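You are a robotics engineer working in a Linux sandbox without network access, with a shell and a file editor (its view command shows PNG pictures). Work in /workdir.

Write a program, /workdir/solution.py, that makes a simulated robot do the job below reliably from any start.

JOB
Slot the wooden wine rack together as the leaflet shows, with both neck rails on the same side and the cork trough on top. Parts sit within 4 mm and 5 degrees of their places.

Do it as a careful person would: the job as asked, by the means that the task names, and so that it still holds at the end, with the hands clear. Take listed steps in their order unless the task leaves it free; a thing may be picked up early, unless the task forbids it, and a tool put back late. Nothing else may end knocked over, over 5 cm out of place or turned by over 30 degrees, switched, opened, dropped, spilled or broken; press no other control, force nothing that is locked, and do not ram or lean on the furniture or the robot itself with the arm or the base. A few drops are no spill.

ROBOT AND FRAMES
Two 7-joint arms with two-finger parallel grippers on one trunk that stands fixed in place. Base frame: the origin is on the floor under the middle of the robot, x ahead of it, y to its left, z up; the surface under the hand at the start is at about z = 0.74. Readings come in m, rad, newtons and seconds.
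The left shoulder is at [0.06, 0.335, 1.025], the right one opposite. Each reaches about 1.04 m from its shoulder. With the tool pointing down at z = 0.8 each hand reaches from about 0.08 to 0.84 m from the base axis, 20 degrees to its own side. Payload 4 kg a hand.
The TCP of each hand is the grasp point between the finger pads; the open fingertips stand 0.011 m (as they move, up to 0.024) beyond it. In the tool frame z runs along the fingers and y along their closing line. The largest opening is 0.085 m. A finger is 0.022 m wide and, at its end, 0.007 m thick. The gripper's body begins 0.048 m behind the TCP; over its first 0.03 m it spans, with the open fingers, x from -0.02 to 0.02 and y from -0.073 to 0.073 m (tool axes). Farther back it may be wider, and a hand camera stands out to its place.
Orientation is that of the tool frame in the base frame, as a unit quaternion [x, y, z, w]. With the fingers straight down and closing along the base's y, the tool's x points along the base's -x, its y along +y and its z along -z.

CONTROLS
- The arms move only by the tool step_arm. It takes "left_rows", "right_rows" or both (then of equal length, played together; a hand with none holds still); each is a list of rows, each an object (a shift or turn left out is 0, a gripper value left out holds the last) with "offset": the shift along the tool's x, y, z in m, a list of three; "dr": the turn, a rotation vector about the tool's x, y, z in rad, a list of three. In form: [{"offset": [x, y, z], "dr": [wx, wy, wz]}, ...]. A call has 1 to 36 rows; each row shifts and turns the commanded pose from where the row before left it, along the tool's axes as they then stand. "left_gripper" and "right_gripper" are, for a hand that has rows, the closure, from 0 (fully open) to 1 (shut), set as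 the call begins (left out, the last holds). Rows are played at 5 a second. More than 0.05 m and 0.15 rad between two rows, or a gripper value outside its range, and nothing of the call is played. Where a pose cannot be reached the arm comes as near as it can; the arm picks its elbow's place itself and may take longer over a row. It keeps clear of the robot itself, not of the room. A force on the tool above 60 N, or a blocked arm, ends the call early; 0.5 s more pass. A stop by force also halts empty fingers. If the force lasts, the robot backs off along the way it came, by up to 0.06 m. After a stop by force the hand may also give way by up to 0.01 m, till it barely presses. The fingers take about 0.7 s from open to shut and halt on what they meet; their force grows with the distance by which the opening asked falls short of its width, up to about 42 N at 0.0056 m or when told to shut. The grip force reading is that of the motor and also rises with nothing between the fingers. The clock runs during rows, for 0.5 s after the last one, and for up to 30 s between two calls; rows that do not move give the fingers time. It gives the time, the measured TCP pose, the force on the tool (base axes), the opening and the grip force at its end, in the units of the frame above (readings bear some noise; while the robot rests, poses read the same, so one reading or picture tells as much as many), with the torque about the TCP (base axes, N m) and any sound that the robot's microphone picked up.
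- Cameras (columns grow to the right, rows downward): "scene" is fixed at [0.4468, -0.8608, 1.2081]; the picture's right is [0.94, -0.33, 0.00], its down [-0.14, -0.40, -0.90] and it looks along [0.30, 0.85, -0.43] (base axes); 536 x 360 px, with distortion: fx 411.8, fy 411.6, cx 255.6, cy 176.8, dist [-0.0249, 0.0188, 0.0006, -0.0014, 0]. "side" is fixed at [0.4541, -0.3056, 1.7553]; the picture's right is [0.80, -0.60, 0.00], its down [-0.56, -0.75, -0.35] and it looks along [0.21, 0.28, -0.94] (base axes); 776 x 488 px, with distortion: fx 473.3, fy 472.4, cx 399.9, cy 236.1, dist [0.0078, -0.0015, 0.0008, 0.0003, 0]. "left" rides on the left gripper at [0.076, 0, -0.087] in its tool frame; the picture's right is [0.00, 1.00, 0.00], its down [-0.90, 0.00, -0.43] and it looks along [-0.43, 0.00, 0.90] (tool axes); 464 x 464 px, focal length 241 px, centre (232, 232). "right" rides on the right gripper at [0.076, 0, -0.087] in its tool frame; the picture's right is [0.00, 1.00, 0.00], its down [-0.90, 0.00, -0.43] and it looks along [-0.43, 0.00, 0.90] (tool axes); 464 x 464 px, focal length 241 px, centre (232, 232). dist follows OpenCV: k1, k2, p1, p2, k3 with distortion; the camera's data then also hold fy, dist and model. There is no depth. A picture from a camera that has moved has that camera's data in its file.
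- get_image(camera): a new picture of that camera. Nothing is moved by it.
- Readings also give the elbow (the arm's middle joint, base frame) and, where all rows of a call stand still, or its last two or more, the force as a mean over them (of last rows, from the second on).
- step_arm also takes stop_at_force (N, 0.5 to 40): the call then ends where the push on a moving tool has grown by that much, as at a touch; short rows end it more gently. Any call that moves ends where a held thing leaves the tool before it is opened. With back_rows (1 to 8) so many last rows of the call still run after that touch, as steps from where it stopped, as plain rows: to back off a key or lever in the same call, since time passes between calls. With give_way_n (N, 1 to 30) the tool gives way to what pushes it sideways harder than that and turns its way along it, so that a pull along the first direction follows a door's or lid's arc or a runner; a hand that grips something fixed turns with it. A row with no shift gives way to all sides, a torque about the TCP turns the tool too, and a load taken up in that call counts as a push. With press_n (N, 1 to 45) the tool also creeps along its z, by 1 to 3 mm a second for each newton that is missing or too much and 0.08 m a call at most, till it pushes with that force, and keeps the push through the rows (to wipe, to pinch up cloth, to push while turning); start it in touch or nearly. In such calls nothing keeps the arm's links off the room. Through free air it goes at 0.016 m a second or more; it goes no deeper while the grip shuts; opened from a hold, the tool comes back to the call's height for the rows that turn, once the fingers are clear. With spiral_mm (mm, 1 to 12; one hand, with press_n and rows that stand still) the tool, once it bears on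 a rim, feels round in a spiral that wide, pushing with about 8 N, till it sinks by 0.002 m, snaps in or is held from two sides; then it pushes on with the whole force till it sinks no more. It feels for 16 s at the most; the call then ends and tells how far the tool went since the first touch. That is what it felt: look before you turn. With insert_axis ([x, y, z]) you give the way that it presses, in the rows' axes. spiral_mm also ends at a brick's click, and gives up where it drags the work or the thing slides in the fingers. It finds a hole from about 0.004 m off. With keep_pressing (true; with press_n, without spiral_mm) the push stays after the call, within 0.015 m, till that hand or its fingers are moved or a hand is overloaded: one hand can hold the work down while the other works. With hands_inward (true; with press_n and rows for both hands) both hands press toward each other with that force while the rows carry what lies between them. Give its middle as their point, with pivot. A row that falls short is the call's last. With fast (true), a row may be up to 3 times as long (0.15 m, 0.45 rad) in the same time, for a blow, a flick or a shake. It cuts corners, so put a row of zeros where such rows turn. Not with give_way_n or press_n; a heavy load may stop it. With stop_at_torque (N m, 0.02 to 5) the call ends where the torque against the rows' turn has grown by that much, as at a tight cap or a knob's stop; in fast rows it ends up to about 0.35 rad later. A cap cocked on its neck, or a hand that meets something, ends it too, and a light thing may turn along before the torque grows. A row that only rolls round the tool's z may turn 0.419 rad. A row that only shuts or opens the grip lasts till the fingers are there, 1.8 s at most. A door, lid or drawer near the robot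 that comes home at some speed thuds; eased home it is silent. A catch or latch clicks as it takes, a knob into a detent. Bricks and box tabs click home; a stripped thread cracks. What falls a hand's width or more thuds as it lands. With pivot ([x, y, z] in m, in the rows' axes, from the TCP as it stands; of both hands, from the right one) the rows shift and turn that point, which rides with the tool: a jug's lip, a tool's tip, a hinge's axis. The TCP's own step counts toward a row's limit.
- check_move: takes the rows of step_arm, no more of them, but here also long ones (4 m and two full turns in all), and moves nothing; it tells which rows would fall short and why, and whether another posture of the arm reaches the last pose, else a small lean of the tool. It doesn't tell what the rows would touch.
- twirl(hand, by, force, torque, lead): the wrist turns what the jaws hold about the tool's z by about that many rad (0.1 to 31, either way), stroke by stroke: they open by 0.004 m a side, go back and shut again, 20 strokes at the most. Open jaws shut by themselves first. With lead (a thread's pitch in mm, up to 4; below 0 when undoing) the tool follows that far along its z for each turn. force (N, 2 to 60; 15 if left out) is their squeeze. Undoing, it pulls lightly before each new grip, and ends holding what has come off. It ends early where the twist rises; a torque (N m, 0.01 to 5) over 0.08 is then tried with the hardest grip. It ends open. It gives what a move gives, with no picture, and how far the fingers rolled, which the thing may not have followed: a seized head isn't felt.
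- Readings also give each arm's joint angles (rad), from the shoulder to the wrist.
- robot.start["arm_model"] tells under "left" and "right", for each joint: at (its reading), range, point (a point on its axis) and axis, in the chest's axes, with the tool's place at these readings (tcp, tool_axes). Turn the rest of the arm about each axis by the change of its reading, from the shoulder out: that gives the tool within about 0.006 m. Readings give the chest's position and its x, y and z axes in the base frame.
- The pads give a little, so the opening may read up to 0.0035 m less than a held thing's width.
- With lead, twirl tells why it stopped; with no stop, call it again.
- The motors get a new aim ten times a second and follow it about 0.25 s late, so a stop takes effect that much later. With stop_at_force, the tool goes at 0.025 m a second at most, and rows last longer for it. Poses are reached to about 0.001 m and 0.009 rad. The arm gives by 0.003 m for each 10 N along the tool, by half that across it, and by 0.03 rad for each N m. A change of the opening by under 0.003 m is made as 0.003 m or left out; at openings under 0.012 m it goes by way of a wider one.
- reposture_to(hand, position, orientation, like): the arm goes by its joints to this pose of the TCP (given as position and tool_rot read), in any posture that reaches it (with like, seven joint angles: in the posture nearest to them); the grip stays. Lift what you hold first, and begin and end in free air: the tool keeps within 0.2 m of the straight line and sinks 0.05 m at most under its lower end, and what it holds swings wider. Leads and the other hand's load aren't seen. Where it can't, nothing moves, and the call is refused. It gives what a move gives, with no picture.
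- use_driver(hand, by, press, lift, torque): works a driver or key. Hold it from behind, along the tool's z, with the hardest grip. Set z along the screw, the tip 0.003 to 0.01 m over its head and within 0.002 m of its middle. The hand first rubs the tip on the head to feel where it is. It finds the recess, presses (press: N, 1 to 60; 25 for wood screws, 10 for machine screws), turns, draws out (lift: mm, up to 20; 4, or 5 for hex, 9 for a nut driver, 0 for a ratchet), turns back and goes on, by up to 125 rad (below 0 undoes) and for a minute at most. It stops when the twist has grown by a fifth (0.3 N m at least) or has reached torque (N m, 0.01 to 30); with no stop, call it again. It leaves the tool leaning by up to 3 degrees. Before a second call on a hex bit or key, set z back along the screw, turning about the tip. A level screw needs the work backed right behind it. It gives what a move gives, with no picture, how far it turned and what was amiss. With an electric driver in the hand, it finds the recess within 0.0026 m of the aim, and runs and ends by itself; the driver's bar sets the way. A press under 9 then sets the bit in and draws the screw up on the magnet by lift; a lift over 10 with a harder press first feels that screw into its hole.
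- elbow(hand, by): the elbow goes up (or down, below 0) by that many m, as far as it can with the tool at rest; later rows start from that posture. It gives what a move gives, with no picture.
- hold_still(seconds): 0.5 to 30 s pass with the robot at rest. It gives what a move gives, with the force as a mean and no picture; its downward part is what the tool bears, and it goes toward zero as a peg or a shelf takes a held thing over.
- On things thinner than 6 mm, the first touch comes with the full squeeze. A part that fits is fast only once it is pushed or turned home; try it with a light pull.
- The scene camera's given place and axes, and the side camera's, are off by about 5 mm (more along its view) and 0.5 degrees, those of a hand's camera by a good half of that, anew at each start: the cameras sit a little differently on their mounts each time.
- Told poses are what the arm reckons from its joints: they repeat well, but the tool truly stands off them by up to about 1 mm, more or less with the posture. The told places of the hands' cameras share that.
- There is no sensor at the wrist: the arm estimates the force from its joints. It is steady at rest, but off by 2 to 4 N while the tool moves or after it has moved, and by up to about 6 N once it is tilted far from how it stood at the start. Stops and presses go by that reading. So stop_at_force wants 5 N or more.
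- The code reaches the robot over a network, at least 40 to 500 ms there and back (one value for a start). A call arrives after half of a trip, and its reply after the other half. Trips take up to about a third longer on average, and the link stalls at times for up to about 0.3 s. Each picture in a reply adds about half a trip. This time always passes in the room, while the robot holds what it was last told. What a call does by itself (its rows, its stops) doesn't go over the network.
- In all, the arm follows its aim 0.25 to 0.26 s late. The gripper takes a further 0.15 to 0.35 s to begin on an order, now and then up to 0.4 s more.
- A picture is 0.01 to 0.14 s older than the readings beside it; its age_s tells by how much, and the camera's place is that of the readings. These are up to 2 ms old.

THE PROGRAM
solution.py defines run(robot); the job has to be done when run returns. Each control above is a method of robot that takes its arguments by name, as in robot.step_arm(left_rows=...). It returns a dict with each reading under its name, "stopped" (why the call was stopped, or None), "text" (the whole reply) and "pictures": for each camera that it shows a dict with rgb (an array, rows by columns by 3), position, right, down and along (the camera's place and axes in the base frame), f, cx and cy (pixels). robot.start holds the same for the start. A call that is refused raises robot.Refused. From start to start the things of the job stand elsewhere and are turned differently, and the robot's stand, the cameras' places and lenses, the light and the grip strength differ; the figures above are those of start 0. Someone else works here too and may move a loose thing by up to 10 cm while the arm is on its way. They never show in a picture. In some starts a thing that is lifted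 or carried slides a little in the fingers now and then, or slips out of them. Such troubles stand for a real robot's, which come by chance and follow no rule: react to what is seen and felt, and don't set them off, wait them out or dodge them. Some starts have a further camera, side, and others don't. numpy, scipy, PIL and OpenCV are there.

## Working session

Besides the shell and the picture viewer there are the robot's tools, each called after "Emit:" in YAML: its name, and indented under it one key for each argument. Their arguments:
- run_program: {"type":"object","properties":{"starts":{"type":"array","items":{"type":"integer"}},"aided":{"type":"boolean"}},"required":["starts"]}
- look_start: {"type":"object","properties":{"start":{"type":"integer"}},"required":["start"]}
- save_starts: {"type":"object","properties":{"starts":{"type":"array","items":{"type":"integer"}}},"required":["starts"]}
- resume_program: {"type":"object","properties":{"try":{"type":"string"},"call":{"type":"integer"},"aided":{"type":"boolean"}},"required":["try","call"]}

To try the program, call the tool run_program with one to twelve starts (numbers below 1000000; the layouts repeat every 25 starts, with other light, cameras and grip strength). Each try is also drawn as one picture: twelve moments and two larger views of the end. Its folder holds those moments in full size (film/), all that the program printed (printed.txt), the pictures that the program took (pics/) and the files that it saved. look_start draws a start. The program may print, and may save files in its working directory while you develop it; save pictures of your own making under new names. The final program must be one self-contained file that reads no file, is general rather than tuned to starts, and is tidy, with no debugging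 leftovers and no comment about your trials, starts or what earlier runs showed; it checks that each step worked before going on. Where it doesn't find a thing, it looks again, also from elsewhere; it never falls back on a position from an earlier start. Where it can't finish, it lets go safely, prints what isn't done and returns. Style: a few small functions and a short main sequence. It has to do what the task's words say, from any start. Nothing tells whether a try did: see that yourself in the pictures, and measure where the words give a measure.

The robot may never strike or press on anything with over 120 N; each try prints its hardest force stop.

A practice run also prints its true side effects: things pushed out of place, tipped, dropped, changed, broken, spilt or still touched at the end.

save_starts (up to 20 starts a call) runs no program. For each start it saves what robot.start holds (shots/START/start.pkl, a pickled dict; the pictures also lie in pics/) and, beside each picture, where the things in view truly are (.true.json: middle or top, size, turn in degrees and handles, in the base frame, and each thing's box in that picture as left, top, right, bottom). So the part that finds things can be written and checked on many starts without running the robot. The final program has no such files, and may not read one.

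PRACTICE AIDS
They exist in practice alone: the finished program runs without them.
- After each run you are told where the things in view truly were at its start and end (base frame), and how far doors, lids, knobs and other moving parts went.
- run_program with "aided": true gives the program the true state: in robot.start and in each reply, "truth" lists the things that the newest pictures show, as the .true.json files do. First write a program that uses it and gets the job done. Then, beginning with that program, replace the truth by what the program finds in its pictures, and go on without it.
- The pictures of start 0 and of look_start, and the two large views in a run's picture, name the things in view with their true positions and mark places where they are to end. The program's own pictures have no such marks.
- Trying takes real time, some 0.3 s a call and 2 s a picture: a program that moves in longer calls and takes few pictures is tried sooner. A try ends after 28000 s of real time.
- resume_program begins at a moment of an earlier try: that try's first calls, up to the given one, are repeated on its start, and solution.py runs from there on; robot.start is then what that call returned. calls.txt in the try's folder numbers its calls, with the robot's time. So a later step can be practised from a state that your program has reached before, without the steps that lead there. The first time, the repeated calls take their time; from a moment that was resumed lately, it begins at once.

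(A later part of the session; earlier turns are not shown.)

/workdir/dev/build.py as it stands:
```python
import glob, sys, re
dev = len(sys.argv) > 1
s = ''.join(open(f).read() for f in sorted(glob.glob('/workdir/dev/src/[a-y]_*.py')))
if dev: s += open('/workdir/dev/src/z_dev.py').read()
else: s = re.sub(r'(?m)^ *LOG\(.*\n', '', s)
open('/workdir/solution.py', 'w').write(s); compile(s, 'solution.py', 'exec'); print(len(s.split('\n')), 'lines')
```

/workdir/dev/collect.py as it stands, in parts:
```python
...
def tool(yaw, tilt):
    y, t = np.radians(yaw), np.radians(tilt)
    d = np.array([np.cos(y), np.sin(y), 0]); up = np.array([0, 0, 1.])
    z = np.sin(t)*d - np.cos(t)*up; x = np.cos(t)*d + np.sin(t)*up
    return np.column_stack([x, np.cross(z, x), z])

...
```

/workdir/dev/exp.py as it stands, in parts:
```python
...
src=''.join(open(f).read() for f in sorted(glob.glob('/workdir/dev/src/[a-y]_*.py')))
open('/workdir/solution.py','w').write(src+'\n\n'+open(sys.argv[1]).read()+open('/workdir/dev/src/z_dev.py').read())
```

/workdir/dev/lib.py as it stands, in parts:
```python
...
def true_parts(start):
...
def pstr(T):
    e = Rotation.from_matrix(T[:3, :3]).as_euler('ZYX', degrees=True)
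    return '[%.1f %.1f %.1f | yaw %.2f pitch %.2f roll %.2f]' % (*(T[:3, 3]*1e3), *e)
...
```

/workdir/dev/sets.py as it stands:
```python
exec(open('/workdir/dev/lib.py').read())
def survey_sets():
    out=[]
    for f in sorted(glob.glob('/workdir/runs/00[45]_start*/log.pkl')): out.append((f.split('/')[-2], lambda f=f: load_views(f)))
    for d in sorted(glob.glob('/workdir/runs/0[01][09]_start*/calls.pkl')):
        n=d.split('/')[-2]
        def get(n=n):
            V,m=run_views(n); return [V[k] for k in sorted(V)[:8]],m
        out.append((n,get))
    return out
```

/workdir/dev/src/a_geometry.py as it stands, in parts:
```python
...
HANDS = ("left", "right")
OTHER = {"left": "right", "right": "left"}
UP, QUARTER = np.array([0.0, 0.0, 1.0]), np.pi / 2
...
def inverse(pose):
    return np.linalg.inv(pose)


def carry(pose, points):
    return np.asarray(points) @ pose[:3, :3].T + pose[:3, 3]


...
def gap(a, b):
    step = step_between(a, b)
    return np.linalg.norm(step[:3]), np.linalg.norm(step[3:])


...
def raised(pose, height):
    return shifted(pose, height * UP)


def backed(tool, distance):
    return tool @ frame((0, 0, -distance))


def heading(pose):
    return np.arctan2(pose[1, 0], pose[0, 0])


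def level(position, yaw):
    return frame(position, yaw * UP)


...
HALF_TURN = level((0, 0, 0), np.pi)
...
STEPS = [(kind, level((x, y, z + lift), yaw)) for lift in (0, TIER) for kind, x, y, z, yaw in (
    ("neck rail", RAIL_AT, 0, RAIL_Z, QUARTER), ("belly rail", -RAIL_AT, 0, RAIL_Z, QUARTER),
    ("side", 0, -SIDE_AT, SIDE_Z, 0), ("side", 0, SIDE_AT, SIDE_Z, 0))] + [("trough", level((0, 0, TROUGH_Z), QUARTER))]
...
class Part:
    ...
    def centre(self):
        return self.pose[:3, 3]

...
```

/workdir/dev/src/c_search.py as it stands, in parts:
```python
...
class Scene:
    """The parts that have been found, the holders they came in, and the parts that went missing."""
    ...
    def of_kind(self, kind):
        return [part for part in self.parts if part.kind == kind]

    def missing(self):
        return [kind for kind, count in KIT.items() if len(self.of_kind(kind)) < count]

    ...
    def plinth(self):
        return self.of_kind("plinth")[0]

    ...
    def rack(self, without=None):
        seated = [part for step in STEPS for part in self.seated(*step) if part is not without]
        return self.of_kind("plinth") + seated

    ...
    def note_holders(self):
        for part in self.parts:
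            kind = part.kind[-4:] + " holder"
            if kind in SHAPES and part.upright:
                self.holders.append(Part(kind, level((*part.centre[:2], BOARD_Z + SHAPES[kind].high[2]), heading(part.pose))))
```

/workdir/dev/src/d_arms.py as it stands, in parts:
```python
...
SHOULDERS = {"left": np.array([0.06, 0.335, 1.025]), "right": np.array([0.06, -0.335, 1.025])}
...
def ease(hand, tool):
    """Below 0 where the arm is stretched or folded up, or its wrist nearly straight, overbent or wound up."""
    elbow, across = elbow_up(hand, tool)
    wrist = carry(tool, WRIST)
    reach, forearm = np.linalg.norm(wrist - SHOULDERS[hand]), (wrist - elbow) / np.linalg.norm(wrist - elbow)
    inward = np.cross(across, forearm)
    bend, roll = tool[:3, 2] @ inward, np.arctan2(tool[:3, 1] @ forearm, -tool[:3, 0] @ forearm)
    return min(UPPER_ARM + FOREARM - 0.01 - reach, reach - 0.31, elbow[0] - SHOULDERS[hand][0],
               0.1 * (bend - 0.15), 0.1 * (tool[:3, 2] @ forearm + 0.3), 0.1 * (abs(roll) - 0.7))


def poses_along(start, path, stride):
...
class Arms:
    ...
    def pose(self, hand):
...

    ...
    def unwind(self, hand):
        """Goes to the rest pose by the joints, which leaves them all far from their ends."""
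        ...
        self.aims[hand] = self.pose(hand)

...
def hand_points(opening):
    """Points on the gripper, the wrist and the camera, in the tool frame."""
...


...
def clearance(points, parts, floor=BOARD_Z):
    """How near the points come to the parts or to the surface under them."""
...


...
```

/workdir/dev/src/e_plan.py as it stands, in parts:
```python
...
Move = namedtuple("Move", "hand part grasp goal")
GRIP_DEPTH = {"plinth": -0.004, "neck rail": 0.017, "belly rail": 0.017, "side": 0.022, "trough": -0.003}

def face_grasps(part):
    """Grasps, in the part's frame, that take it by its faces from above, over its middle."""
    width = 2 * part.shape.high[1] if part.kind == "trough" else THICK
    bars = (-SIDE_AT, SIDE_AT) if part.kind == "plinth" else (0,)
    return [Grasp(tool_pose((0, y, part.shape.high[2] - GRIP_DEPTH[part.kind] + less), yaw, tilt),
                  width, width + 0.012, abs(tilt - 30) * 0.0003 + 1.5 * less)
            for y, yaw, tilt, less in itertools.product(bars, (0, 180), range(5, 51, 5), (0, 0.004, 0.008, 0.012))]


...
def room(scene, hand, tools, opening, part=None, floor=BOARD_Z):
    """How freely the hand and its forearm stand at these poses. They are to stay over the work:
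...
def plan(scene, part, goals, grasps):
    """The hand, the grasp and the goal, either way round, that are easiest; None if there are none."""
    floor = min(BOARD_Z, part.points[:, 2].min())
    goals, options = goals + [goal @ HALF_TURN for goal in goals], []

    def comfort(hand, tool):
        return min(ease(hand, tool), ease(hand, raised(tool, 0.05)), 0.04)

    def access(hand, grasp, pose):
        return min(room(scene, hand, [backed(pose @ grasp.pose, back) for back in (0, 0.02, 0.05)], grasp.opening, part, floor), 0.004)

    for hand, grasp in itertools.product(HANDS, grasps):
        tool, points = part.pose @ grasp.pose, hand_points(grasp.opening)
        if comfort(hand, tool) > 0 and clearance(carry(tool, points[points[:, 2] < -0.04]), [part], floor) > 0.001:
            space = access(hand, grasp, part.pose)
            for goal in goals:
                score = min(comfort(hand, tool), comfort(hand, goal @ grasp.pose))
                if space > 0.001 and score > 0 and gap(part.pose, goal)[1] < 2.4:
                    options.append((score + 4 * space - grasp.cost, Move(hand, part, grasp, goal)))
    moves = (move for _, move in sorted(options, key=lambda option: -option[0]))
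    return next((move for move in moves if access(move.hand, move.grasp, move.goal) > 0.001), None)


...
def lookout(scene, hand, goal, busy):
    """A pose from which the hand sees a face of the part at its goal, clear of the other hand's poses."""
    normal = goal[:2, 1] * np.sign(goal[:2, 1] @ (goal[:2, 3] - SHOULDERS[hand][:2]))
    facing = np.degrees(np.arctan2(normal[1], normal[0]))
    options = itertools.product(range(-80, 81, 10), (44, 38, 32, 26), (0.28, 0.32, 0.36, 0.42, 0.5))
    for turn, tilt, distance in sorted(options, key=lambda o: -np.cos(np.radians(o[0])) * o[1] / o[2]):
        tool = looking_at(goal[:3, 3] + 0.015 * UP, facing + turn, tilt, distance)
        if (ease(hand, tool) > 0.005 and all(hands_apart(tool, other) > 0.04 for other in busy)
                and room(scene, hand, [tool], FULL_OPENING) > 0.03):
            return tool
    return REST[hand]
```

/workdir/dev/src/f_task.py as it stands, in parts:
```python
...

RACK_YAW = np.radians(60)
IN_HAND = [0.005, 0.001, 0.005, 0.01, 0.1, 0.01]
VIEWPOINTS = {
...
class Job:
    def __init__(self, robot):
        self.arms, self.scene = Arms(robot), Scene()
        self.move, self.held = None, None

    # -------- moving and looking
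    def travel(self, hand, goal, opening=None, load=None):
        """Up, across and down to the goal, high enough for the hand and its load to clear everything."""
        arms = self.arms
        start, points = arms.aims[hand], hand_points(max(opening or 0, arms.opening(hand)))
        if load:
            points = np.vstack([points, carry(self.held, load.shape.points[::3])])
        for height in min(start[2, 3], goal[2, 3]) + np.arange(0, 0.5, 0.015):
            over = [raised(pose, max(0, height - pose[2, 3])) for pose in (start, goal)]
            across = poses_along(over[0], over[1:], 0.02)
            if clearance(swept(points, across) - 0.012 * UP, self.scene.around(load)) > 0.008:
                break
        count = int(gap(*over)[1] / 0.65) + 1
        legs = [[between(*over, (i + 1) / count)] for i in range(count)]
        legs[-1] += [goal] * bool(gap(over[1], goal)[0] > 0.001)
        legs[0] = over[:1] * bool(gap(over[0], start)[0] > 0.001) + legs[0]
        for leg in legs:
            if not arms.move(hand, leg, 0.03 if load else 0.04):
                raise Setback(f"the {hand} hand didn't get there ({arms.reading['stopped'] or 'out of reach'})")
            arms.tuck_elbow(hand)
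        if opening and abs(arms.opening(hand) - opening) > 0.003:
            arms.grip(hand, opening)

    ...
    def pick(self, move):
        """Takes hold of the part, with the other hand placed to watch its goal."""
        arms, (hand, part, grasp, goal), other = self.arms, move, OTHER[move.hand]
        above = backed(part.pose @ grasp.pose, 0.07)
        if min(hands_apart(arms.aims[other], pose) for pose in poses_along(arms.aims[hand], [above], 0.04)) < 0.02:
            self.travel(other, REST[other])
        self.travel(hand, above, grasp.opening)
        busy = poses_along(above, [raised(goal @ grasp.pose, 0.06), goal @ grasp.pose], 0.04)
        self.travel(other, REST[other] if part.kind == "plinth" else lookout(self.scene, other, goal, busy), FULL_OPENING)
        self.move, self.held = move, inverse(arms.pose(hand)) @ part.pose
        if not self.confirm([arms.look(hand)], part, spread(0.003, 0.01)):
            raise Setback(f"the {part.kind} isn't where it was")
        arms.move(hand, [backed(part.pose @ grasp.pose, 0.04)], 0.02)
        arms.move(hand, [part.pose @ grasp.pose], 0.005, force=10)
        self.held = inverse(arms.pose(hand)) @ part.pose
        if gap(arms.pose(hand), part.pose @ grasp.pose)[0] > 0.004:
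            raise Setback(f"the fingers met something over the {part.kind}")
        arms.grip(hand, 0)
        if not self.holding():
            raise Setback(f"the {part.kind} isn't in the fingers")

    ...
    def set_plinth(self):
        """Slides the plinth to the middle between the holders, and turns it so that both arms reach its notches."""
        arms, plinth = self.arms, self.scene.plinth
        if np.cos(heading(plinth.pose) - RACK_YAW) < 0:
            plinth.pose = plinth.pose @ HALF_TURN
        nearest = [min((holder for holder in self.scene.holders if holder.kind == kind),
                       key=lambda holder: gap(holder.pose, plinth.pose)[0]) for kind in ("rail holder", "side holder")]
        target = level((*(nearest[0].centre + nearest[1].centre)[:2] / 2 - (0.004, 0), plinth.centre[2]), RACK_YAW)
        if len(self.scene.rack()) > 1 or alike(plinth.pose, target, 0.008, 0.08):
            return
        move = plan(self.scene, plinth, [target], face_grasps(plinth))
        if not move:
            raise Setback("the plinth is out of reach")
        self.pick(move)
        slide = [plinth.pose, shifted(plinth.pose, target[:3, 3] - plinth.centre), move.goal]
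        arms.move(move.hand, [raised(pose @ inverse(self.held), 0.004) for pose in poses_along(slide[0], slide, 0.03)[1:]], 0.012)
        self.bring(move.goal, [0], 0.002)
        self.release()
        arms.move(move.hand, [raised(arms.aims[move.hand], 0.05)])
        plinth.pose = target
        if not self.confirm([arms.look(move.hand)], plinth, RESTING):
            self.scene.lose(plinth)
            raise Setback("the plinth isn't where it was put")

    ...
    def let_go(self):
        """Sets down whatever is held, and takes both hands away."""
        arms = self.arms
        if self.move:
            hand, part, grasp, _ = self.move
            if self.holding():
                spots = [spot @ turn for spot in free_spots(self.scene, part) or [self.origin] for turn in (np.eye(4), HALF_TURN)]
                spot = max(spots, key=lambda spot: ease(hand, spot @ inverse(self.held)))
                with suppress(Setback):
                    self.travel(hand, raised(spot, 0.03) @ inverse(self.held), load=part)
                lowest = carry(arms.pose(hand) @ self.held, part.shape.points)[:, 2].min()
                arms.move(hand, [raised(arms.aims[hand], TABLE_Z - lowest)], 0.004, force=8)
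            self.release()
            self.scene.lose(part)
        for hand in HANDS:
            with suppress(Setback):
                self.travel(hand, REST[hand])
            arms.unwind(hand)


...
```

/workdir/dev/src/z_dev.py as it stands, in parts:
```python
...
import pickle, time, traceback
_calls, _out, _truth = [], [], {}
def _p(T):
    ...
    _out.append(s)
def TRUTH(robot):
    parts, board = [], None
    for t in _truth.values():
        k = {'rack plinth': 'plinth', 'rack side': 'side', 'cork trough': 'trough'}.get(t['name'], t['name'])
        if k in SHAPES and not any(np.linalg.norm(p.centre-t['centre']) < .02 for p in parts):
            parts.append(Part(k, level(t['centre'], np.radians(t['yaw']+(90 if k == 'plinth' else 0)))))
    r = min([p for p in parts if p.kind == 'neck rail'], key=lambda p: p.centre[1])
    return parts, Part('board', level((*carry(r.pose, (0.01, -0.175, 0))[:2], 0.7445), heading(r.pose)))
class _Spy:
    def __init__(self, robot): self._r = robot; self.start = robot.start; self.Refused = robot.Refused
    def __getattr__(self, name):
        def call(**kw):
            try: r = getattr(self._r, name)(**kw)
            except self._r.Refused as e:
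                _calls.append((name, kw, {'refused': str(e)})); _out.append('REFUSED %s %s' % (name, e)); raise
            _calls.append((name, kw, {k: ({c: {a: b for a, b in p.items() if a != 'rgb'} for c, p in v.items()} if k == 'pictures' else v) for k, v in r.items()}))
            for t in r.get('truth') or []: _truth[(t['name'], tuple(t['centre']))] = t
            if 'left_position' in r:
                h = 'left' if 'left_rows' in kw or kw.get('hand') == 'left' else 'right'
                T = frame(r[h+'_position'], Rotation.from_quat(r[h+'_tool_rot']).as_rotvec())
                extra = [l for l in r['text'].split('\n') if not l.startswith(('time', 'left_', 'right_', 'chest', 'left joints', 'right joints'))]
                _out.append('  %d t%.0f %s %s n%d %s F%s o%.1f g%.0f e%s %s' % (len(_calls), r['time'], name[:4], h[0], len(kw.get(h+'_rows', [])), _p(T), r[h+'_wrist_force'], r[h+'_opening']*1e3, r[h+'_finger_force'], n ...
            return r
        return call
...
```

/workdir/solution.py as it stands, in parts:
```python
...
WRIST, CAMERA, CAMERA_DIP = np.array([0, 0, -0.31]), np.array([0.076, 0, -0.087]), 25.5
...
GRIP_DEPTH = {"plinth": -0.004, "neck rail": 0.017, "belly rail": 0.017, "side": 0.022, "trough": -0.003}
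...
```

```bash
cd /workdir; python3 - <<'EOF'
p='/workdir/dev/src/f_task.py'; s=open(p).read()
s=s.replace("self.move, self.held = None, None\n","self.move, self.origin, self.held = None, None, None\n")
s=s.replace("        self.move, self.held = move, inverse(arms.pose(hand)) @ part.pose\n","        self.move, self.origin, self.held = move, part.pose, inverse(arms.pose(hand)) @ part.pose\n")
s=s.replace('''            with suppress(Setback):
                self.travel(hand, REST[hand])
            arms.unwind(hand)''','''            if self.scene.parts:
                with suppress(Setback):
                    self.travel(hand, REST[hand])
            arms.unwind(hand)''')
open(p,'w').write(s)
p='/workdir/dev/src/z_dev.py'; s=open(p).read()
s=s[:s.index('def TRUTH')]+s[s.index('class _Spy'):]
s=s.replace("            for t in r.get('truth') or []: _truth[(t['name'], tuple(t['centre']))] = t\n","").replace("_calls, _out, _truth = [], [], {}","_calls, _out = [], []")
s=s.replace("np.round(r[h+'_elbow'], 2).tolist(), ' '.join(extra)[:200]","np.round(r[h+'_elbow'], 2).tolist(), 'j'+str(np.round(r[h+'_joint angles'][4:], 1).tolist())+' '.join(extra)[:200]")
s+='''_print = print
def print(*a):
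    _out.append('PRINT ' + ' '.join(map(str, a))); _print('#%d' % len(_calls), *a)
'''
open(p,'w').write(s)
EOF
cat > dev/dry.py <<'EOF'
exec(open('/workdir/dev/lib.py').read())
def scene_of(st):
    sc=Scene(); sc.parts=true_parts(st); sc.note_holders(); pl=sc.plinth
    nearest=[min((h for h in sc.holders if h.kind==k),key=lambda h: gap(h.pose,pl.pose)[0]) for k in ("rail holder","side holder")]
    return sc, level((*(nearest[0].centre + nearest[1].centre)[:2] / 2 - (0.004, 0), pl.centre[2]), RACK_YAW)
def tl(T): return '%3.0f/%2.0f'%(np.degrees(heading(T)),np.degrees(np.arccos(-T[2,2])))
if __name__=='__main__':
  for st in map(int, sys.argv[1:]):
    sc,target=scene_of(st); pl=sc.plinth; t=time.time()
    if len(sc.parts)<10: print(st,'incomplete',sc.missing()); continue
    m=plan(sc,pl,[target],face_grasps(pl)); s='%2d %s pl:%s'%(st,np.round(target[:2,3],2),m and m.hand[0]+tl(pl.pose@m.grasp.pose)); pl.pose=target
    for kind,place in STEPS:
        part=min((p for p in sc.of_kind(kind) if p not in sc.rack()), key=lambda p: gap(p.pose, pl.pose)[0])
        m=plan(sc,part,[pl.pose@place],face_grasps(part))
        if not m: s+=' | %s NONE'%kind; part.pose=pl.pose@place; continue
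        g=m.grasp.pose; above=backed(part.pose@g,0.07)
        lo=lookout(sc,OTHER[m.hand],m.goal,poses_along(above,[raised(m.goal@g,0.06),m.goal@g],0.04))
        s+=' |%s%2.0f d%2.0f e%2.0f,%2.0f L%s %.2f'%(m.hand[0],np.degrees(np.arccos(-g[2,2])),(part.shape.high[2]-g[2,3])*1e3,ease(m.hand,part.pose@g)*1e3,ease(m.hand,raised(m.goal@g,0.05))*1e3,tl(lo),np.linalg.norm(carry(lo,CAMERA)-m.goal[:3,3]))
        part.pose=m.goal
    print(s,'%.0fs'%(time.time()-t),flush=True)
EOF
export OMP_NUM_THREADS=1 OPENBLAS_NUM_THREADS=1; (python3 dev/dry.py 0 1 2 3 4 5 6 7 8 9 10 11 12 > /tmp/o1 2>&1 & python3 dev/dry.py 13 14 15 16 17 18 19 20 21 22 23 24 > /tmp/o2 2>&1; wait); cat /tmp/o1 /tmp/o2
```

```text
 0 [ 0.68 -0.03] pl:l -2/20 |l15 d17 e47,66 L 70/44 0.29 |l15 d17 e41,65 L 60/44 0.33 |r25 d14 e25,34 L-60/44 0.29 |r 5 d18 e70,56 L-60/44 0.29 |l15 d17 e43,31 L 60/44 0.29 |l15 d17 e41,31 L 60/44 0.29 |r30 d10 e 5, 7 L-30/44 0.29 |r15 d22 e46,51 L-60/44 0.29 | trough NONE 3s
 1 [ 0.72 -0.  ] pl:l  1/20 |l20 d17 e38,62 L 60/44 0.29 |l15 d17 e46,48 L 60/44 0.33 |r30 d10 e20,12 L-50/44 0.29 |r10 d18 e68,46 L-60/44 0.29 |l20 d17 e34,32 L 60/44 0.29 |l20 d17 e31,41 L 60/44 0.29 | side NONE |r20 d22 e42,45 L-50/44 0.29 | trough NONE 2s
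 2 [0.67 0.01] pl:l -3/20 |l15 d17 e43,63 L 70/44 0.29 |l15 d17 e40,61 L 60/44 0.33 |r25 d14 e26,34 L-60/44 0.29 |r 5 d18 e68,51 L-60/44 0.29 |l15 d17 e41,54 L 60/44 0.29 |l15 d17 e41,61 L 60/44 0.29 |r30 d10 e 4, 8 L-30/44 0.29 |r15 d22 e43,49 L-60/44 0.29 | trough NONE 3s
 3 [ 0.68 -0.03] pl:l  2/20 |l15 d17 e45,66 L 70/44 0.29 |l10 d17 e50,44 L 60/44 0.33 |r25 d14 e24,42 L-60/44 0.29 |r 5 d18 e70,58 L-60/44 0.29 |l15 d17 e40,38 L 60/44 0.29 |l15 d17 e36,36 L 60/44 0.29 |r30 d10 e 6,14 L-30/44 0.29 |r15 d22 e48,53 L-60/44 0.29 |r25 d-3 e 7, 5 L-90/44 0.29 3s
 4 [ 0.72 -0.1 ] pl:r -3/20 |l25 d17 e35,52 L 60/44 0.29 |l25 d17 e26,41 L 60/44 0.33 |r30 d10 e13,23 L-20/44 0.29 |r 5 d18 e73,55 L -0/44 0.29 |r40 d17 e35,27 L 30/44 0.29 |l25 d17 e24,11 L 60/44 0.29 | side NONE |r20 d22 e39,61 L-30/44 0.29 |r25 d-3 e14, 3 L-80/44 0.29 2s
 5 [ 0.68 -0.07] pl:l -1/25 |r30 d17 e41,47 L 40/44 0.29 |l15 d17 e42,40 L 60/44 0.33 |r20 d14 e36,28 L-60/44 0.29 |r 5 d18 e69,63 L -0/44 0.29 |r35 d17 e42,31 L 30/44 0.29 |l20 d17 e25,33 L 60/44 0.29 |r30 d10 e 4,17 L-30/44 0.29 |r15 d22 e46,56 L-10/44 0.29 |r20 d-3 e22, 9 L-90/44 0.29 3s
 6 [0.72 0.  ] pl:l-15/25 |l15 d17 e51,46 L 60/44 0.29 |l15 d17 e47,56 L 60/44 0.33 |r30 d10 e20,14 L-50/44 0.29 |r10 d18 e67,46 L-60/44 0.29 |l20 d17 e34,39 L 60/44 0.29 |l20 d17 e33,49 L 60/44 0.29 | side NONE |r20 d22 e40,45 L-50/44 0.29 | trough NONE 2s
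 7 [ 0.67 -0.14] pl:r  0/10 |r25 d17 e39,60 L-80/26 0.51 |r25 d17 e36,32 L  0/20 0.68 |r20 d14 e34,42 L-20/44 0.29 |r 5 d18 e68,70 L-10/44 0.29 |r25 d17 e49,47 L  0/20 0.49 |r35 d17 e24,38 L-90/38 0.51 |r25 d14 e20,11 L-30/44 0.29 |r15 d22 e49,60 L-30/44 0.29 |r20 d-3 e27,37 L-90/44 0.29 3s
 8 [0.68 0.02] pl:l  1/20 |l15 d17 e43,65 L 70/44 0.29 |l10 d17 e51,64 L 60/44 0.33 |r25 d14 e29,24 L-60/44 0.29 |r 5 d18 e72,41 L-60/44 0.29 |l15 d17 e40,46 L 60/44 0.29 |l15 d17 e38,55 L 60/44 0.29 | side NONE |r15 d22 e48,40 L-60/44 0.29 | trough NONE 3s
 9 [ 0.67 -0.1 ] pl:r  1/20 |r25 d17 e46,57 L 40/44 0.29 |l15 d17 e40,32 L 60/44 0.33 |r20 d14 e34,40 L-60/44 0.29 |r 5 d18 e68,67 L -0/44 0.29 |r30 d17 e46,39 L 30/44 0.29 |l20 d17 e23,25 L 60/44 0.29 |r25 d14 e18,11 L-30/44 0.29 |r15 d22 e46,59 L-10/44 0.29 |r20 d-3 e23,26 L-90/44 0.29 3s
10 [ 0.68 -0.15] pl:r  0/10 |r25 d17 e39,59 L-80/26 0.51 |r25 d17 e38,32 L  0/20 0.68 |r20 d14 e34,41 L-20/44 0.29 |r 5 d18 e68,70 L-10/44 0.29 |r25 d17 e49,49 L  0/20 0.50 |r35 d17 e26,37 L-90/38 0.51 |r25 d14 e21,10 L-30/44 0.29 |r15 d22 e49,60 L-30/44 0.29 |r20 d-3 e28,38 L-90/44 0.29 3s
11 [ 0.67 -0.07] pl:l -2/20 |r30 d17 e41,53 L 40/44 0.29 |l15 d17 e41,46 L 60/44 0.33 |r20 d14 e34,35 L-60/44 0.29 |r 5 d18 e67,64 L -0/44 0.29 |r35 d17 e43,37 L 40/44 0.29 |l20 d17 e25,39 L 60/44 0.29 |r25 d14 e17, 7 L-30/44 0.29 |r15 d22 e44,58 L-10/44 0.29 |r25 d-3 e21,30 L-90/44 0.29 3s
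12 [ 0.69 -0.01] pl:l  0/20 |l15 d17 e46,67 L 70/44 0.29 |l15 d17 e41,66 L 60/44 0.33 |r25 d14 e27,26 L-60/44 0.29 |r 5 d18 e71,51 L-60/44 0.29 |l15 d17 e43,34 L 60/44 0.29 |l15 d17 e40,38 L 60/44 0.29 |r30 d14 e 6, 1 L-30/44 0.29 |r15 d22 e48,48 L-50/44 0.29 | trough NONE 2s
13 [ 0.72 -0.07] pl:r 96/15 |l20 d17 e44,41 L 60/44 0.29 |l20 d17 e36,37 L 60/44 0.33 |r30 d10 e16,20 L-50/44 0.29 |r 5 d18 e70,51 L-60/44 0.29 |l25 d17 e25,36 L 60/44 0.29 |l25 d17 e18,32 L 60/44 0.29 | side NONE |r20 d22 e42,60 L-40/44 0.29 |r30 d-3 e15, 5 L-80/44 0.33 3s
14 [ 0.73 -0.03] pl:l 13/25 |l20 d17 e41,55 L 60/44 0.29 |l20 d17 e34,60 L 60/44 0.33 |r30 d10 e19,12 L-50/44 0.29 |r10 d18 e68,53 L-60/44 0.29 |l25 d17 e22,49 L 60/44 0.29 |l20 d17 e33,27 L 60/44 0.29 | side NONE |r20 d22 e42,51 L-50/44 0.29 | trough NONE 2s
15 [ 0.67 -0.03] pl:l -8/30 |r35 d17 e39,38 L 40/44 0.29 |l15 d17 e41,67 L 60/44 0.33 |r20 d14 e36,27 L-60/44 0.29 |r 5 d18 e67,60 L-60/44 0.29 |l15 d17 e43,38 L 60/44 0.29 |l15 d17 e41,35 L 60/44 0.29 |r25 d14 e16, 0 L-30/44 0.29 |r15 d22 e42,55 L-60/44 0.29 |r25 d-11 e 1, 7 L-90/44 0.29 3s
16 [ 0.67 -0.  ] pl:l-10/25 |l15 d17 e43,63 L 70/44 0.29 |l15 d17 e39,63 L 60/44 0.33 |r20 d14 e37,23 L-60/44 0.29 |r 5 d18 e67,56 L-60/44 0.29 |l15 d17 e40,52 L 60/44 0.29 |l15 d17 e40,55 L 60/44 0.29 |r30 d10 e 2,16 L-30/44 0.29 |r15 d22 e42,52 L-60/44 0.29 | trough NONE 3s
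17 [0.73 0.01] pl:l-81/30 |l20 d17 e40,62 L 60/44 0.29 |l15 d17 e49,52 L 60/44 0.33 |r35 d10 e 7,20 L-50/44 0.29 |r20 d14 e46,69 L-60/44 0.29 |l20 d17 e37,31 L 60/44 0.29 |l20 d17 e36,45 L 60/44 0.29 | side NONE |r20 d22 e41,32 L-50/44 0.29 | trough NONE 2s
18 [ 0.68 -0.08] pl:l  0/20 |r30 d17 e40,47 L 40/44 0.29 |l15 d17 e41,36 L 60/44 0.33 |r20 d14 e37,26 L-60/44 0.29 |r 5 d18 e70,63 L -0/44 0.29 |r35 d17 e40,32 L 30/44 0.29 |l20 d17 e24,29 L 60/44 0.29 |r30 d10 e 6,15 L-30/44 0.29 |r15 d22 e48,56 L-10/44 0.29 |r25 d-3 e 9,24 L-90/44 0.29 3s
19 [ 0.68 -0.07] pl:l-95/30 |r30 d17 e42,47 L 40/44 0.29 |l15 d17 e41,49 L 60/44 0.33 |r20 d14 e35,32 L-60/44 0.29 |r 5 d18 e68,63 L -0/44 0.29 |r35 d17 e43,31 L 40/44 0.29 |l20 d17 e25,42 L 60/44 0.29 |r25 d14 e18, 4 L-30/44 0.29 |r15 d22 e45,57 L-10/44 0.29 |r20 d-3 e17,10 L-90/44 0.29 3s
20 [ 0.66 -0.04] pl:l -4/25 |r30 d17 e46,39 L 40/44 0.29 |l10 d17 e51,48 L 60/44 0.33 |r20 d14 e34,37 L-60/44 0.29 |r 5 d18 e66,63 L -0/44 0.29 |l15 d17 e40,45 L 60/44 0.29 |l15 d17 e38,40 L 60/44 0.29 |r25 d14 e15,10 L-30/44 0.29 |r15 d22 e41,57 L-60/44 0.29 |r20 d-3 e14, 6 L-90/44 0.29 3s
21 [ 0.73 -0.1 ] pl:r  2/20 |l25 d17 e35,50 L 60/44 0.29 |l25 d17 e22,38 L 50/44 0.29 |r30 d10 e16,20 L-20/44 0.29 |r 5 d18 e61,55 L -0/44 0.29 |r40 d17 e25,25 L 30/44 0.29 |l25 d17 e18, 8 L 60/44 0.29 | side NONE |r20 d22 e46,61 L-30/44 0.29 |r30 d-3 e 8,19 L-80/44 0.33 3s
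22 [ 0.72 -0.08] pl:r -1/25 |l20 d17 e45,38 L 60/44 0.29 |l20 d17 e36,31 L 60/44 0.33 |r30 d10 e15,23 L-50/44 0.29 |r 5 d18 e73,53 L -0/44 0.29 |l25 d17 e25,33 L 60/44 0.29 |l25 d17 e19,27 L 60/44 0.29 | side NONE |r20 d22 e41,61 L-40/44 0.29 |r30 d-15 e 0, 5 L-80/44 0.29 2s
23 [0.68 0.03] pl:l 18/20 |l15 d17 e41,63 L 70/44 0.29 |l10 d17 e50,70 L 60/44 0.33 |r25 d14 e28,27 L-60/44 0.29 |r10 d18 e62,63 L-60/44 0.29 |l15 d17 e38,56 L 60/44 0.29 |l10 d17 e50,41 L 60/44 0.29 |r30 d10 e 8, 1 L-30/44 0.29 |r15 d22 e47,39 L-60/44 0.29 | trough NONE 2s
24 [ 0.73 -0.02] pl:l -3/25 |l20 d17 e42,56 L 60/44 0.29 |l20 d17 e37,61 L 60/44 0.33 |r30 d10 e18,13 L-50/44 0.29 |r10 d18 e66,53 L-60/44 0.29 |l25 d17 e24,50 L 60/44 0.29 |l20 d17 e37,29 L 60/44 0.29 | side NONE |r20 d22 e39,51 L-50/44 0.29 | trough NONE 2s
```

```bash
cd /workdir; python3 - <<'EOF'
p='/workdir/dev/src/d_arms.py'; s=open(p).read()
s=s.replace('''    """Below 0 where the arm is stretched or folded up, or its wrist nearly straight, overbent or wound up."""''','''    """Below 0 where the arm is stretched or folded up, or its wrist overbent or wound up; small where the wrist is straight."""''')
s=s.replace("0.1 * (bend - 0.15), 0.1","0.05 * max(bend + 0.4, 0) ** 2, 0.1")
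open(p,'w').write(s)
p='/workdir/dev/src/e_plan.py'; s=open(p).read()
s=s.replace("range(5, 51, 5)","range(10, 51, 5)").replace("abs(tilt - 30) * 0.0003 + 1.5 * less","abs(tilt - 30) * 0.0003 + less")
s=s.replace("ease(hand, tool) > 0.005 and all","ease(hand, tool) > 0.015 and all")
s=s.replace('''                    options.append((score + 4 * space - grasp.cost, Move(hand, part, grasp, goal)))''','''                    options.append((score + 4 * space - grasp.cost - 0.05 * (hand == far_hand), Move(hand, part, grasp, goal)))''')
s=s.replace('''    goals, options = goals + [goal @ HALF_TURN for goal in goals], []
''','''    far_hand = max(HANDS, key=lambda hand: np.linalg.norm(part.centre - SHOULDERS[hand] - scene.plinth.centre * (0, 1, 0)))
    goals, options = goals + [goal @ HALF_TURN for goal in goals], []
''').replace('''    far_hand = max(HANDS, key=lambda hand: np.linalg.norm(part.centre - SHOULDERS[hand] - scene.plinth.centre * (0, 1, 0)))
''','''    far_hand = None if part is scene.plinth else HANDS[int(part.centre[1] > scene.plinth.centre[1])]
''')
open(p,'w').write(s)
p='/workdir/dev/src/f_task.py'; s=open(p).read()
s=s.replace("gap(*over)[1] / 0.65","gap(*over)[1] / 0.55")
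open(p,'w').write(s)
EOF
export OMP_NUM_THREADS=1 OPENBLAS_NUM_THREADS=1; (python3 dev/dry.py 0 1 2 3 4 5 6 7 8 9 10 11 12 > /tmp/o1 2>&1 & python3 dev/dry.py 13 14 15 16 17 18 19 20 21 22 23 24 > /tmp/o2 2>&1; wait); cat /tmp/o1 /tmp/o2 | awk -F'|' '{print $1 "|" $7 "|" $8 "|" $10}'; cat /tmp/o1 /tmp/o2 | grep -c NONE;  cat /tmp/o1 /tmp/o2 | grep -o "L *0/20" | wc -l
```

```text
 0 [ 0.68 -0.03] pl:l -2/20 |l20 d17 e33,57 L 60/44 0.29 |r35 d10 e 9,27 L-30/44 0.29 |r30 d-3 e 9,13 L-80/44 0.33 3s
 1 [ 0.72 -0.  ] pl:l  1/25 |l20 d17 e37,41 L 60/44 0.29 |r40 d10 e 7, 8 L-30/44 0.29 | trough NONE 3s
 2 [0.67 0.01] pl:l -3/20 |l15 d17 e46,61 L 60/44 0.29 |r30 d10 e17, 8 L-30/44 0.29 | trough NONE 3s
 3 [ 0.68 -0.03] pl:l  2/20 |l15 d17 e41,36 L 60/44 0.29 |r30 d10 e18,14 L-30/44 0.29 |r30 d-3 e10,19 L-80/44 0.33 3s
 4 [ 0.72 -0.1 ] pl:r -3/25 |l30 d17 e19,37 L 60/44 0.29 | side NONE |r30 d-3 e14,20 L-80/44 0.33 3s
 5 [ 0.68 -0.07] pl:l -1/25 |l20 d17 e32,33 L 60/44 0.29 |r30 d10 e18,17 L-30/44 0.29 |r25 d-3 e19,24 L-90/44 0.29 3s
 6 [0.72 0.  ] pl:l-15/25 |l20 d17 e38,49 L 60/44 0.29 |r40 d10 e 6,11 L-30/44 0.29 | trough NONE 2s
 7 [ 0.67 -0.14] pl:r  0/15 |l25 d17 e22,18 L 60/44 0.29 |r30 d10 e18,27 L-30/44 0.29 |r20 d-3 e34,37 L-90/44 0.29 3s
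 8 [0.68 0.02] pl:l  1/20 |l15 d17 e43,55 L 60/44 0.29 |r35 d10 e11,19 L-30/44 0.29 |r35 d-3 e 8, 1 L -0/38 0.51 3s
 9 [ 0.67 -0.1 ] pl:r  1/20 |l20 d17 e30,25 L 60/44 0.29 |r30 d10 e17,28 L-30/44 0.29 |r20 d-3 e30,26 L-90/44 0.29 3s
10 [ 0.68 -0.15] pl:r  0/15 |l30 d17 e13,38 L 60/44 0.29 |r30 d10 e18,25 L-30/44 0.29 |r20 d-3 e34,38 L-90/44 0.29 3s
11 [ 0.67 -0.07] pl:l -2/25 |l20 d17 e32,39 L 60/44 0.29 |r30 d10 e16,24 L-30/44 0.29 |r25 d-3 e29,30 L-90/44 0.29 3s
12 [ 0.69 -0.01] pl:l  0/20 |l15 d17 e45,38 L 60/44 0.29 |r35 d10 e10,20 L-30/44 0.29 |r35 d-15 e 0, 8 L -0/38 0.51 3s
13 [ 0.72 -0.07] pl:r 96/20 |l25 d17 e26,32 L 60/44 0.29 | side NONE |r35 d-3 e15,21 L-80/44 0.33 3s
14 [ 0.73 -0.03] pl:l 13/30 |l25 d17 e27,54 L 60/44 0.29 |r40 d10 e 6, 8 L-30/44 0.29 | trough NONE 2s
15 [ 0.67 -0.03] pl:r -8/25 |l15 d17 e46,35 L 60/44 0.29 |r30 d10 e16,18 L-30/44 0.29 |r25 d-3 e15,11 L-90/44 0.29 3s
16 [ 0.67 -0.  ] pl:l-10/25 |l15 d17 e45,55 L 60/44 0.29 |r30 d10 e16,16 L-30/44 0.29 | trough NONE 3s
17 [0.73 0.01] pl:l-81/30 |l20 d17 e41,45 L 60/44 0.29 | side NONE | trough NONE 2s
18 [ 0.68 -0.08] pl:l  0/25 |l20 d17 e32,29 L 60/44 0.29 |r30 d10 e18,15 L-30/44 0.29 |r25 d-3 e20,24 L-90/44 0.29 3s
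19 [ 0.68 -0.07] pl:l-95/30 |l20 d17 e32,42 L 60/44 0.29 |r30 d10 e17,21 L-30/44 0.29 |r25 d-3 e15,25 L-90/44 0.29 2s
20 [ 0.66 -0.04] pl:l -4/25 |l15 d17 e43,40 L 60/44 0.29 |r30 d10 e15,28 L-30/44 0.29 |r25 d-3 e14,20 L-90/44 0.29 3s
21 [ 0.73 -0.1 ] pl:r  2/20 |l30 d17 e16,35 L 60/44 0.29 |r40 d10 e 7,12 L-30/44 0.29 |r30 d-3 e20,19 L-80/44 0.33 3s
22 [ 0.72 -0.08] pl:r -1/25 |l25 d17 e27,27 L 60/44 0.29 | side NONE |r30 d-3 e14,11 L-80/44 0.33 3s
23 [0.68 0.03] pl:l 18/25 |l15 d17 e42,68 L 60/44 0.29 |r35 d10 e11,22 L-30/44 0.29 | trough NONE 3s
24 [ 0.73 -0.02] pl:l -3/25 |l25 d17 e30,56 L 60/44 0.29 |r40 d10 e 6, 8 L-30/44 0.29 | trough NONE 3s
11
0
```

```bash
cd /workdir; cat > /tmp/e2.py <<'EOF'
exec(open('/workdir/dev/dry.py').read().split("if __name__")[0])
for st in (1,17):
    sc,target=scene_of(st); pl=sc.plinth; pl.pose=target
    for i,(kind,place) in enumerate(STEPS):
        part=min((p for p in sc.of_kind(kind) if p not in sc.rack()), key=lambda p: gap(p.pose, pl.pose)[0])
        if i==8 or (i==6 and st==17):
            print(st,kind,pstr(part.pose))
            for g in face_grasps(part):
                t=np.degrees(np.arccos(-g.pose[2,2])); tool=part.pose@g.pose
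                if t<34 or tool[0,0]<0 or round((g.pose[2,3]-part.shape.high[2]+GRIP_DEPTH[kind])*1e3) not in (0,12): continue
                goal=max([pl.pose@place,pl.pose@place@HALF_TURN],key=lambda q:(q@g.pose)[0,0]); P=hand_points(g.opening)
                print('  t%.0f z%.0f'%(t,(g.pose[2,3]-part.shape.high[2])*1e3),np.array([ease('right',tool),ease('right',raised(tool,.05)),ease('right',goal@g.pose),ease('right',raised(goal@g.pose,.05)),clearance(carry(tool,P[P[:,2]<-0.04]),[part],0.74),room(sc,'right',[backed(tool,b) for b in (0,.02,.05)],g.opening,part,.74),room(sc,'right',[goal@g.pose],g.opening,part,.74)])*1e3)
        part.pose=pl.pose@place
EOF
python3 /tmp/e2.py
```

```text
1 trough [720.0 -402.0 761.0 | yaw -174.00 pitch 0.00 roll 0.00]
  t35 z3 [  6.93  11.51   9.25 -11.67  29.38  14.43  56.46]
  t35 z15 [  7.88  12.85   4.49 -17.11  41.38  26.43  68.45]
  t40 z3 [-18.04   4.91  22.19   2.03  25.6   14.65  48.25]
  t40 z15 [-11.08   5.81  17.62  -3.24  37.6   26.65  60.25]
  t45 z3 [-41.67 -24.43  34.54  15.31  21.64  15.04  39.86]
  t45 z15 [-38.38 -18.51  30.2   10.25  33.64  27.04  51.86]
  t50 z3 [-52.91 -43.06  46.17  28.05  15.31  15.6   31.31]
  t50 z15 [-50.94 -39.91  42.11  23.24  27.31  27.6   43.31]
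17 side [728.0 -256.0 805.0 | yaw -1.00 pitch 0.00 roll 0.00]
  t35 z-22 [ 13.18  19.91   2.25 -15.71   4.75  -1.53  51.85]
  t35 z-10 [ 14.64  21.78  -1.79 -20.46  14.51   4.09  51.85]
  t40 z-22 [ 5.9  10.79 21.    3.71  1.91 -4.3  54.43]
  t40 z-10 [ 6.91 12.24 17.14 -0.89 11.12  2.04 54.43]
  t45 z-22 [-30.27   4.33  38.82  22.39  -2.2   -5.09  56.88]
  t45 z-10 [-24.05   5.27  35.17  17.97   7.79  -0.42  56.88]
  t50 z-22 [-48.18 -33.48  42.7   40.1   -2.52  -5.09  59.2 ]
  t50 z-10 [-45.47 -28.12  44.4   35.92   2.31  -1.02  59.2 ]
17 trough [689.0 -368.0 761.0 | yaw -179.00 pitch 0.00 roll 0.00]
  t35 z3 [-39.69   7.24  -5.76 -26.27  29.38  12.27  56.46]
  t35 z15 [-31.35   8.42 -10.42 -31.6   41.38  14.13  68.45]
  t40 z3 [-57.94 -45.75   6.83 -12.91  25.6   11.97  48.25]
  t40 z15 [-55.97 -40.16   2.36 -18.07  37.6   14.08  60.25]
  t45 z3 [-63.63 -58.55  18.84   0.03  21.64  11.73  39.86]
  t45 z15 [-62.68 -56.72  14.61  -4.92  33.64  14.09  51.86]
  t50 z3 [-66.55 -63.52  30.15  12.44  15.31  11.54  31.31]
  t50 z15 [-65.95 -62.54  26.18   7.73  27.31  14.14  43.31]
```

```bash
cd /workdir; python3 - <<'EOF'
p='/workdir/dev/src/d_arms.py'; s=open(p).read()
s=s.replace('''    inward = np.cross(across, forearm)
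    bend, roll = tool[:3, 2] @ inward, np.arctan2(tool[:3, 1] @ forearm, -tool[:3, 0] @ forearm)
''','''    bend, camera_side = tool[:3, 2] @ np.cross(across, forearm), tool[:3, 0] @ (np.cross(across, UP) + UP)
''').replace("0.1 * (abs(roll) - 0.7))","0.1 * (camera_side + 0.55))")
open(p,'w').write(s)
p='/workdir/dev/src/e_plan.py'; s=open(p).read()
s=s.replace("(0, 0.004, 0.008, 0.012))]","np.arange(0, 0.017, 0.004))]").replace("raised(tool, 0.05)), 0.04)","raised(tool, 0.045)), 0.04)")
s+='''

def building_site(scene):
    """Where the plinth is to stand: midway between the holders, not too far off, and turned so that
    its rails point to the left arm and its sides to the right one."""
    plinth = scene.plinth
    nearest = [min((holder.centre for holder in scene.holders if holder.kind == kind), key=lambda at: abs(at[1] - plinth.centre[1]))
               for kind in ("rail holder", "side holder")]
    x, y, _ = np.mean(nearest, axis=0)
    return level((x - np.clip(x - 0.68, 0.004, 0.03), y, plinth.centre[2]), RACK_YAW)
'''
s=s.replace('''GRIP_DEPTH = {''','''RACK_YAW = np.radians(60)
GRIP_DEPTH = {''')
open(p,'w').write(s)
p='/workdir/dev/src/f_task.py'; s=open(p).read()
s=s.replace("RACK_YAW = np.radians(60)\n","")
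a=s.index("        nearest = [min((holder"); b=s.index("        if len(self.scene.rack()) > 1")
s=s[:a]+"        target = building_site(self.scene)\n"+s[b:]
s=s.replace('''"""Slides the plinth to the middle between the holders, and turns it so that both arms reach its notches."""''','''"""Slides the plinth to its site and turns it there, unless parts already sit on it."""''')
open(p,'w').write(s)
p='/workdir/dev/dry.py'; s=open(p).read()
a=s.index("    nearest="); b=s.index("def tl"); s=s[:a]+"    return sc, building_site(sc)\n"+s[b:]
open(p,'w').write(s)
EOF
export OMP_NUM_THREADS=1 OPENBLAS_NUM_THREADS=1; (python3 dev/dry.py 0 1 2 3 4 5 6 7 8 9 10 11 12 > /tmp/o1 2>&1 & python3 dev/dry.py 13 14 15 16 17 18 19 20 21 22 23 24 > /tmp/o2 2>&1; wait); cat /tmp/o1 /tmp/o2 | awk -F'|' '{print $1 "|" $8 "|" $10}' | sed -n '2p;3p;5p;7p;14p;15p;17p;18p;23p;24p;25p'; cat /tmp/o1 /tmp/o2 | grep -c NONE;  cat /tmp/o1 /tmp/o2 | grep -o "L *0/20" | wc -l; python3 dev/build.py dev
```

```text
 1 [ 0.7 -0. ] pl:l  1/25 |r35 d10 e14,12 L-30/44 0.29 |r35 d-3 e 7, 6 L -0/38 0.51 4s
 2 [0.67 0.01] pl:l -3/20 |r30 d10 e17, 8 L-30/44 0.29 |r35 d-3 e 2,10 L  0/20 0.35 4s
 4 [ 0.7 -0.1] pl:r -3/20 |r35 d10 e12,21 L-30/44 0.29 |r25 d-3 e24,23 L-80/44 0.29 4s
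 6 [0.69 0.  ] pl:l-15/25 |r35 d10 e13,15 L-30/44 0.29 |r35 d-3 e 5, 4 L -0/38 0.51 4s
13 [ 0.7  -0.07] pl:l-84/30 |r35 d10 e13,19 L-30/44 0.29 |r30 d-3 e25,24 L-80/44 0.33 4s
14 [ 0.7  -0.03] pl:l 13/30 |r35 d10 e14,12 L-30/44 0.29 |r35 d-3 e 8,16 L  0/20 0.39 4s
16 [ 0.67 -0.  ] pl:l-10/25 |r30 d10 e16,16 L-30/44 0.29 |r30 d-3 e 6,11 L  0/20 0.36 4s
17 [0.7  0.01] pl:l-81/30 |r35 d10 e15, 3 L-30/44 0.29 |r40 d-3 e 0, 4 L  0/20 0.36 3s
22 [ 0.7  -0.08] pl:l -1/25 |r35 d10 e13,21 L-30/44 0.29 |r25 d-3 e24,14 L-80/44 0.29 4s
23 [0.68 0.03] pl:l 18/25 |r35 d10 e11,22 L-30/44 0.29 |r40 d-3 e 0,10 L  0/20 0.34 4s
24 [ 0.7  -0.02] pl:l -3/25 |r35 d10 e13,13 L-30/44 0.29 |r35 d-3 e 5,15 L  0/20 0.38 4s
0
6
1108 lines
```

```bash
cd /workdir; sed -i 's/0.05 \* max(bend + 0.4, 0) \*\* 2/0.05 * max(bend + 0.4, 0.1) ** 2/' dev/src/d_arms.py; python3 dev/build.py dev
```

```text
1108 lines
```

Emit:
run_program:
  starts: [7,117]

```text
start 7: the program ran to its end; ended at 891 s after 472 calls; force stops 0; side effects: none; picture: runs/011_start7/film.png
truly, at the start (base frame, m): rack plinth middle [0.708, -0.145, 0.766], turned -90.0 degrees; neck rail middle [0.678, 0.03, 0.779], turned 0.0 degrees; belly rail middle [0.678, 0.15, 0.779], turned 0.0 degrees; rack side middle [0.679, -0.315, 0.805], turned 0.0 degrees; rack side middle [0.679, -0.363, 0.805], turned 0.0 degrees; neck rail middle [0.678, 0.09, 0.779], turned 0.0 degrees; belly rail middle [0.678, 0.21, 0.779], turned 0.0 degrees; rack side middle [0.679, -0.411, 0.805], turned 0.0 degrees; rack side middle [0.679, -0.459, 0.805], turned 0.0 degrees; cork trough middle [0.679, -0.516, 0.761], turned 0.0 degrees; blue work board middle [0.688, -0.145, 0.752], turned -90.0 degrees; door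 lever middle [0.339, 0.522, 1.021], turned to -0.0 degrees (shut 0.0, open 40.0)
truly, at the end (base frame, m): rack plinth middle [0.673, -0.144, 0.766], turned -30.0 degrees; neck rail middle [0.716, -0.07, 0.789], turned -30.0 degrees; belly rail middle [0.68, 0.173, 0.767], turned 0.0 degrees; rack side middle [0.759, -0.194, 0.851], turned 60.0 degrees; rack side middle [0.587, -0.093, 0.851], turned 60.0 degrees; neck rail middle [0.678, 0.065, 0.767], turned 0.0 degrees; belly rail middle [0.63, -0.217, 0.789], turned -30.0 degrees; rack side middle [0.679, -0.411, 0.805], turned 0.0 degrees; rack side middle [0.679, -0.459, 0.805], turned 0.0 degrees; cork trough middle [0.679, -0.516, 0.761], turned 0.0 degrees; door lever middle [0.339, 0.522, 1.021], turned to -0.0 degrees (shut 0.0, open 40.0)
truly, parts that move: door lever turns from 0 (shut) to 40 (open) degrees: -0 at the start, -0 to -0 on the way, -0 at the end
#77 Setback: the left hand didn't get there (stopped in row 5 (left hand): the held thing left the tool; the commanded pose is now the measured one)
#146 Setback: the right hand didn't get there (stopped in row 4 (right hand): the held thing left the tool; the commanded pose is now the measured one)
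#235 Setback: the left hand didn't get there (stopped in row 6 (left hand): the held thing left the tool; the commanded pose is now the measured one)
#273 Setback: no neck rail is in sight and in reach
#305 Setback: no neck rail is in sight and in reach
#336 Setback: no neck rail is in sight and in reach
#369 Setback: no neck rail is in sight and in reach
#402 Setback: no neck rail is in sight and in reach
#435 Setback: no neck rail is in sight and in reach
#468 Setback: no neck rail is in sight and in reach
#472 Not in place: neck rail, belly rail, side, side, trough
#472 real 844 cpu 205

start 117: the program ran to its end; ended at 385 s after 248 calls; force stops 0; side effects: none; picture: runs/011_start117/film.png
truly, at the start (base frame, m): rack plinth middle [0.795, 0.017, 0.766], turned -171.0 degrees; neck rail middle [0.737, 0.185, 0.779], turned -1.0 degrees; belly rail middle [0.739, 0.305, 0.779], turned -1.0 degrees; rack side middle [0.73, -0.16, 0.805], turned -1.0 degrees; rack side middle [0.729, -0.208, 0.805], turned -1.0 degrees; neck rail middle [0.738, 0.245, 0.779], turned -1.0 degrees; belly rail middle [0.74, 0.365, 0.779], turned -1.0 degrees; rack side middle [0.728, -0.256, 0.805], turned -1.0 degrees; rack side middle [0.727, -0.304, 0.805], turned -1.0 degrees; cork trough middle [0.689, -0.368, 0.761], turned -179.0 degrees; blue work board middle [0.743, 0.01, 0.752], turned -91.0 degrees
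truly, at the end (base frame, m): rack plinth middle [0.703, 0.013, 0.766], turned 150.0 degrees; neck rail middle [0.745, 0.086, 0.789], turned -30.0 degrees; belly rail middle [0.66, -0.061, 0.789], turned -30.0 degrees; rack side middle [0.789, -0.037, 0.851], turned 60.0 degrees; rack side middle [0.616, 0.062, 0.851], turned 60.0 degrees; neck rail middle [0.745, 0.086, 0.913], turned -30.0 degrees; belly rail middle [0.659, -0.061, 0.913], turned -30.0 degrees; rack side middle [0.789, -0.036, 0.975], turned 60.0 degrees; rack side middle [0.615, 0.063, 0.975], turned 60.0 degrees; cork trough middle [0.701, 0.014, 1.035], turned 150.0 degrees; door lever middle [0.389, 0.672, 1.021], turned to -0.0 degrees (shut 0.0, open 40.0)
truly, parts that move: door lever turns from 0 (shut) to 40 (open) degrees: -0 at the start, -0 to -0 on the way, -0 at the end
#248 The rack is together.
#248 real 408 cpu 44
```

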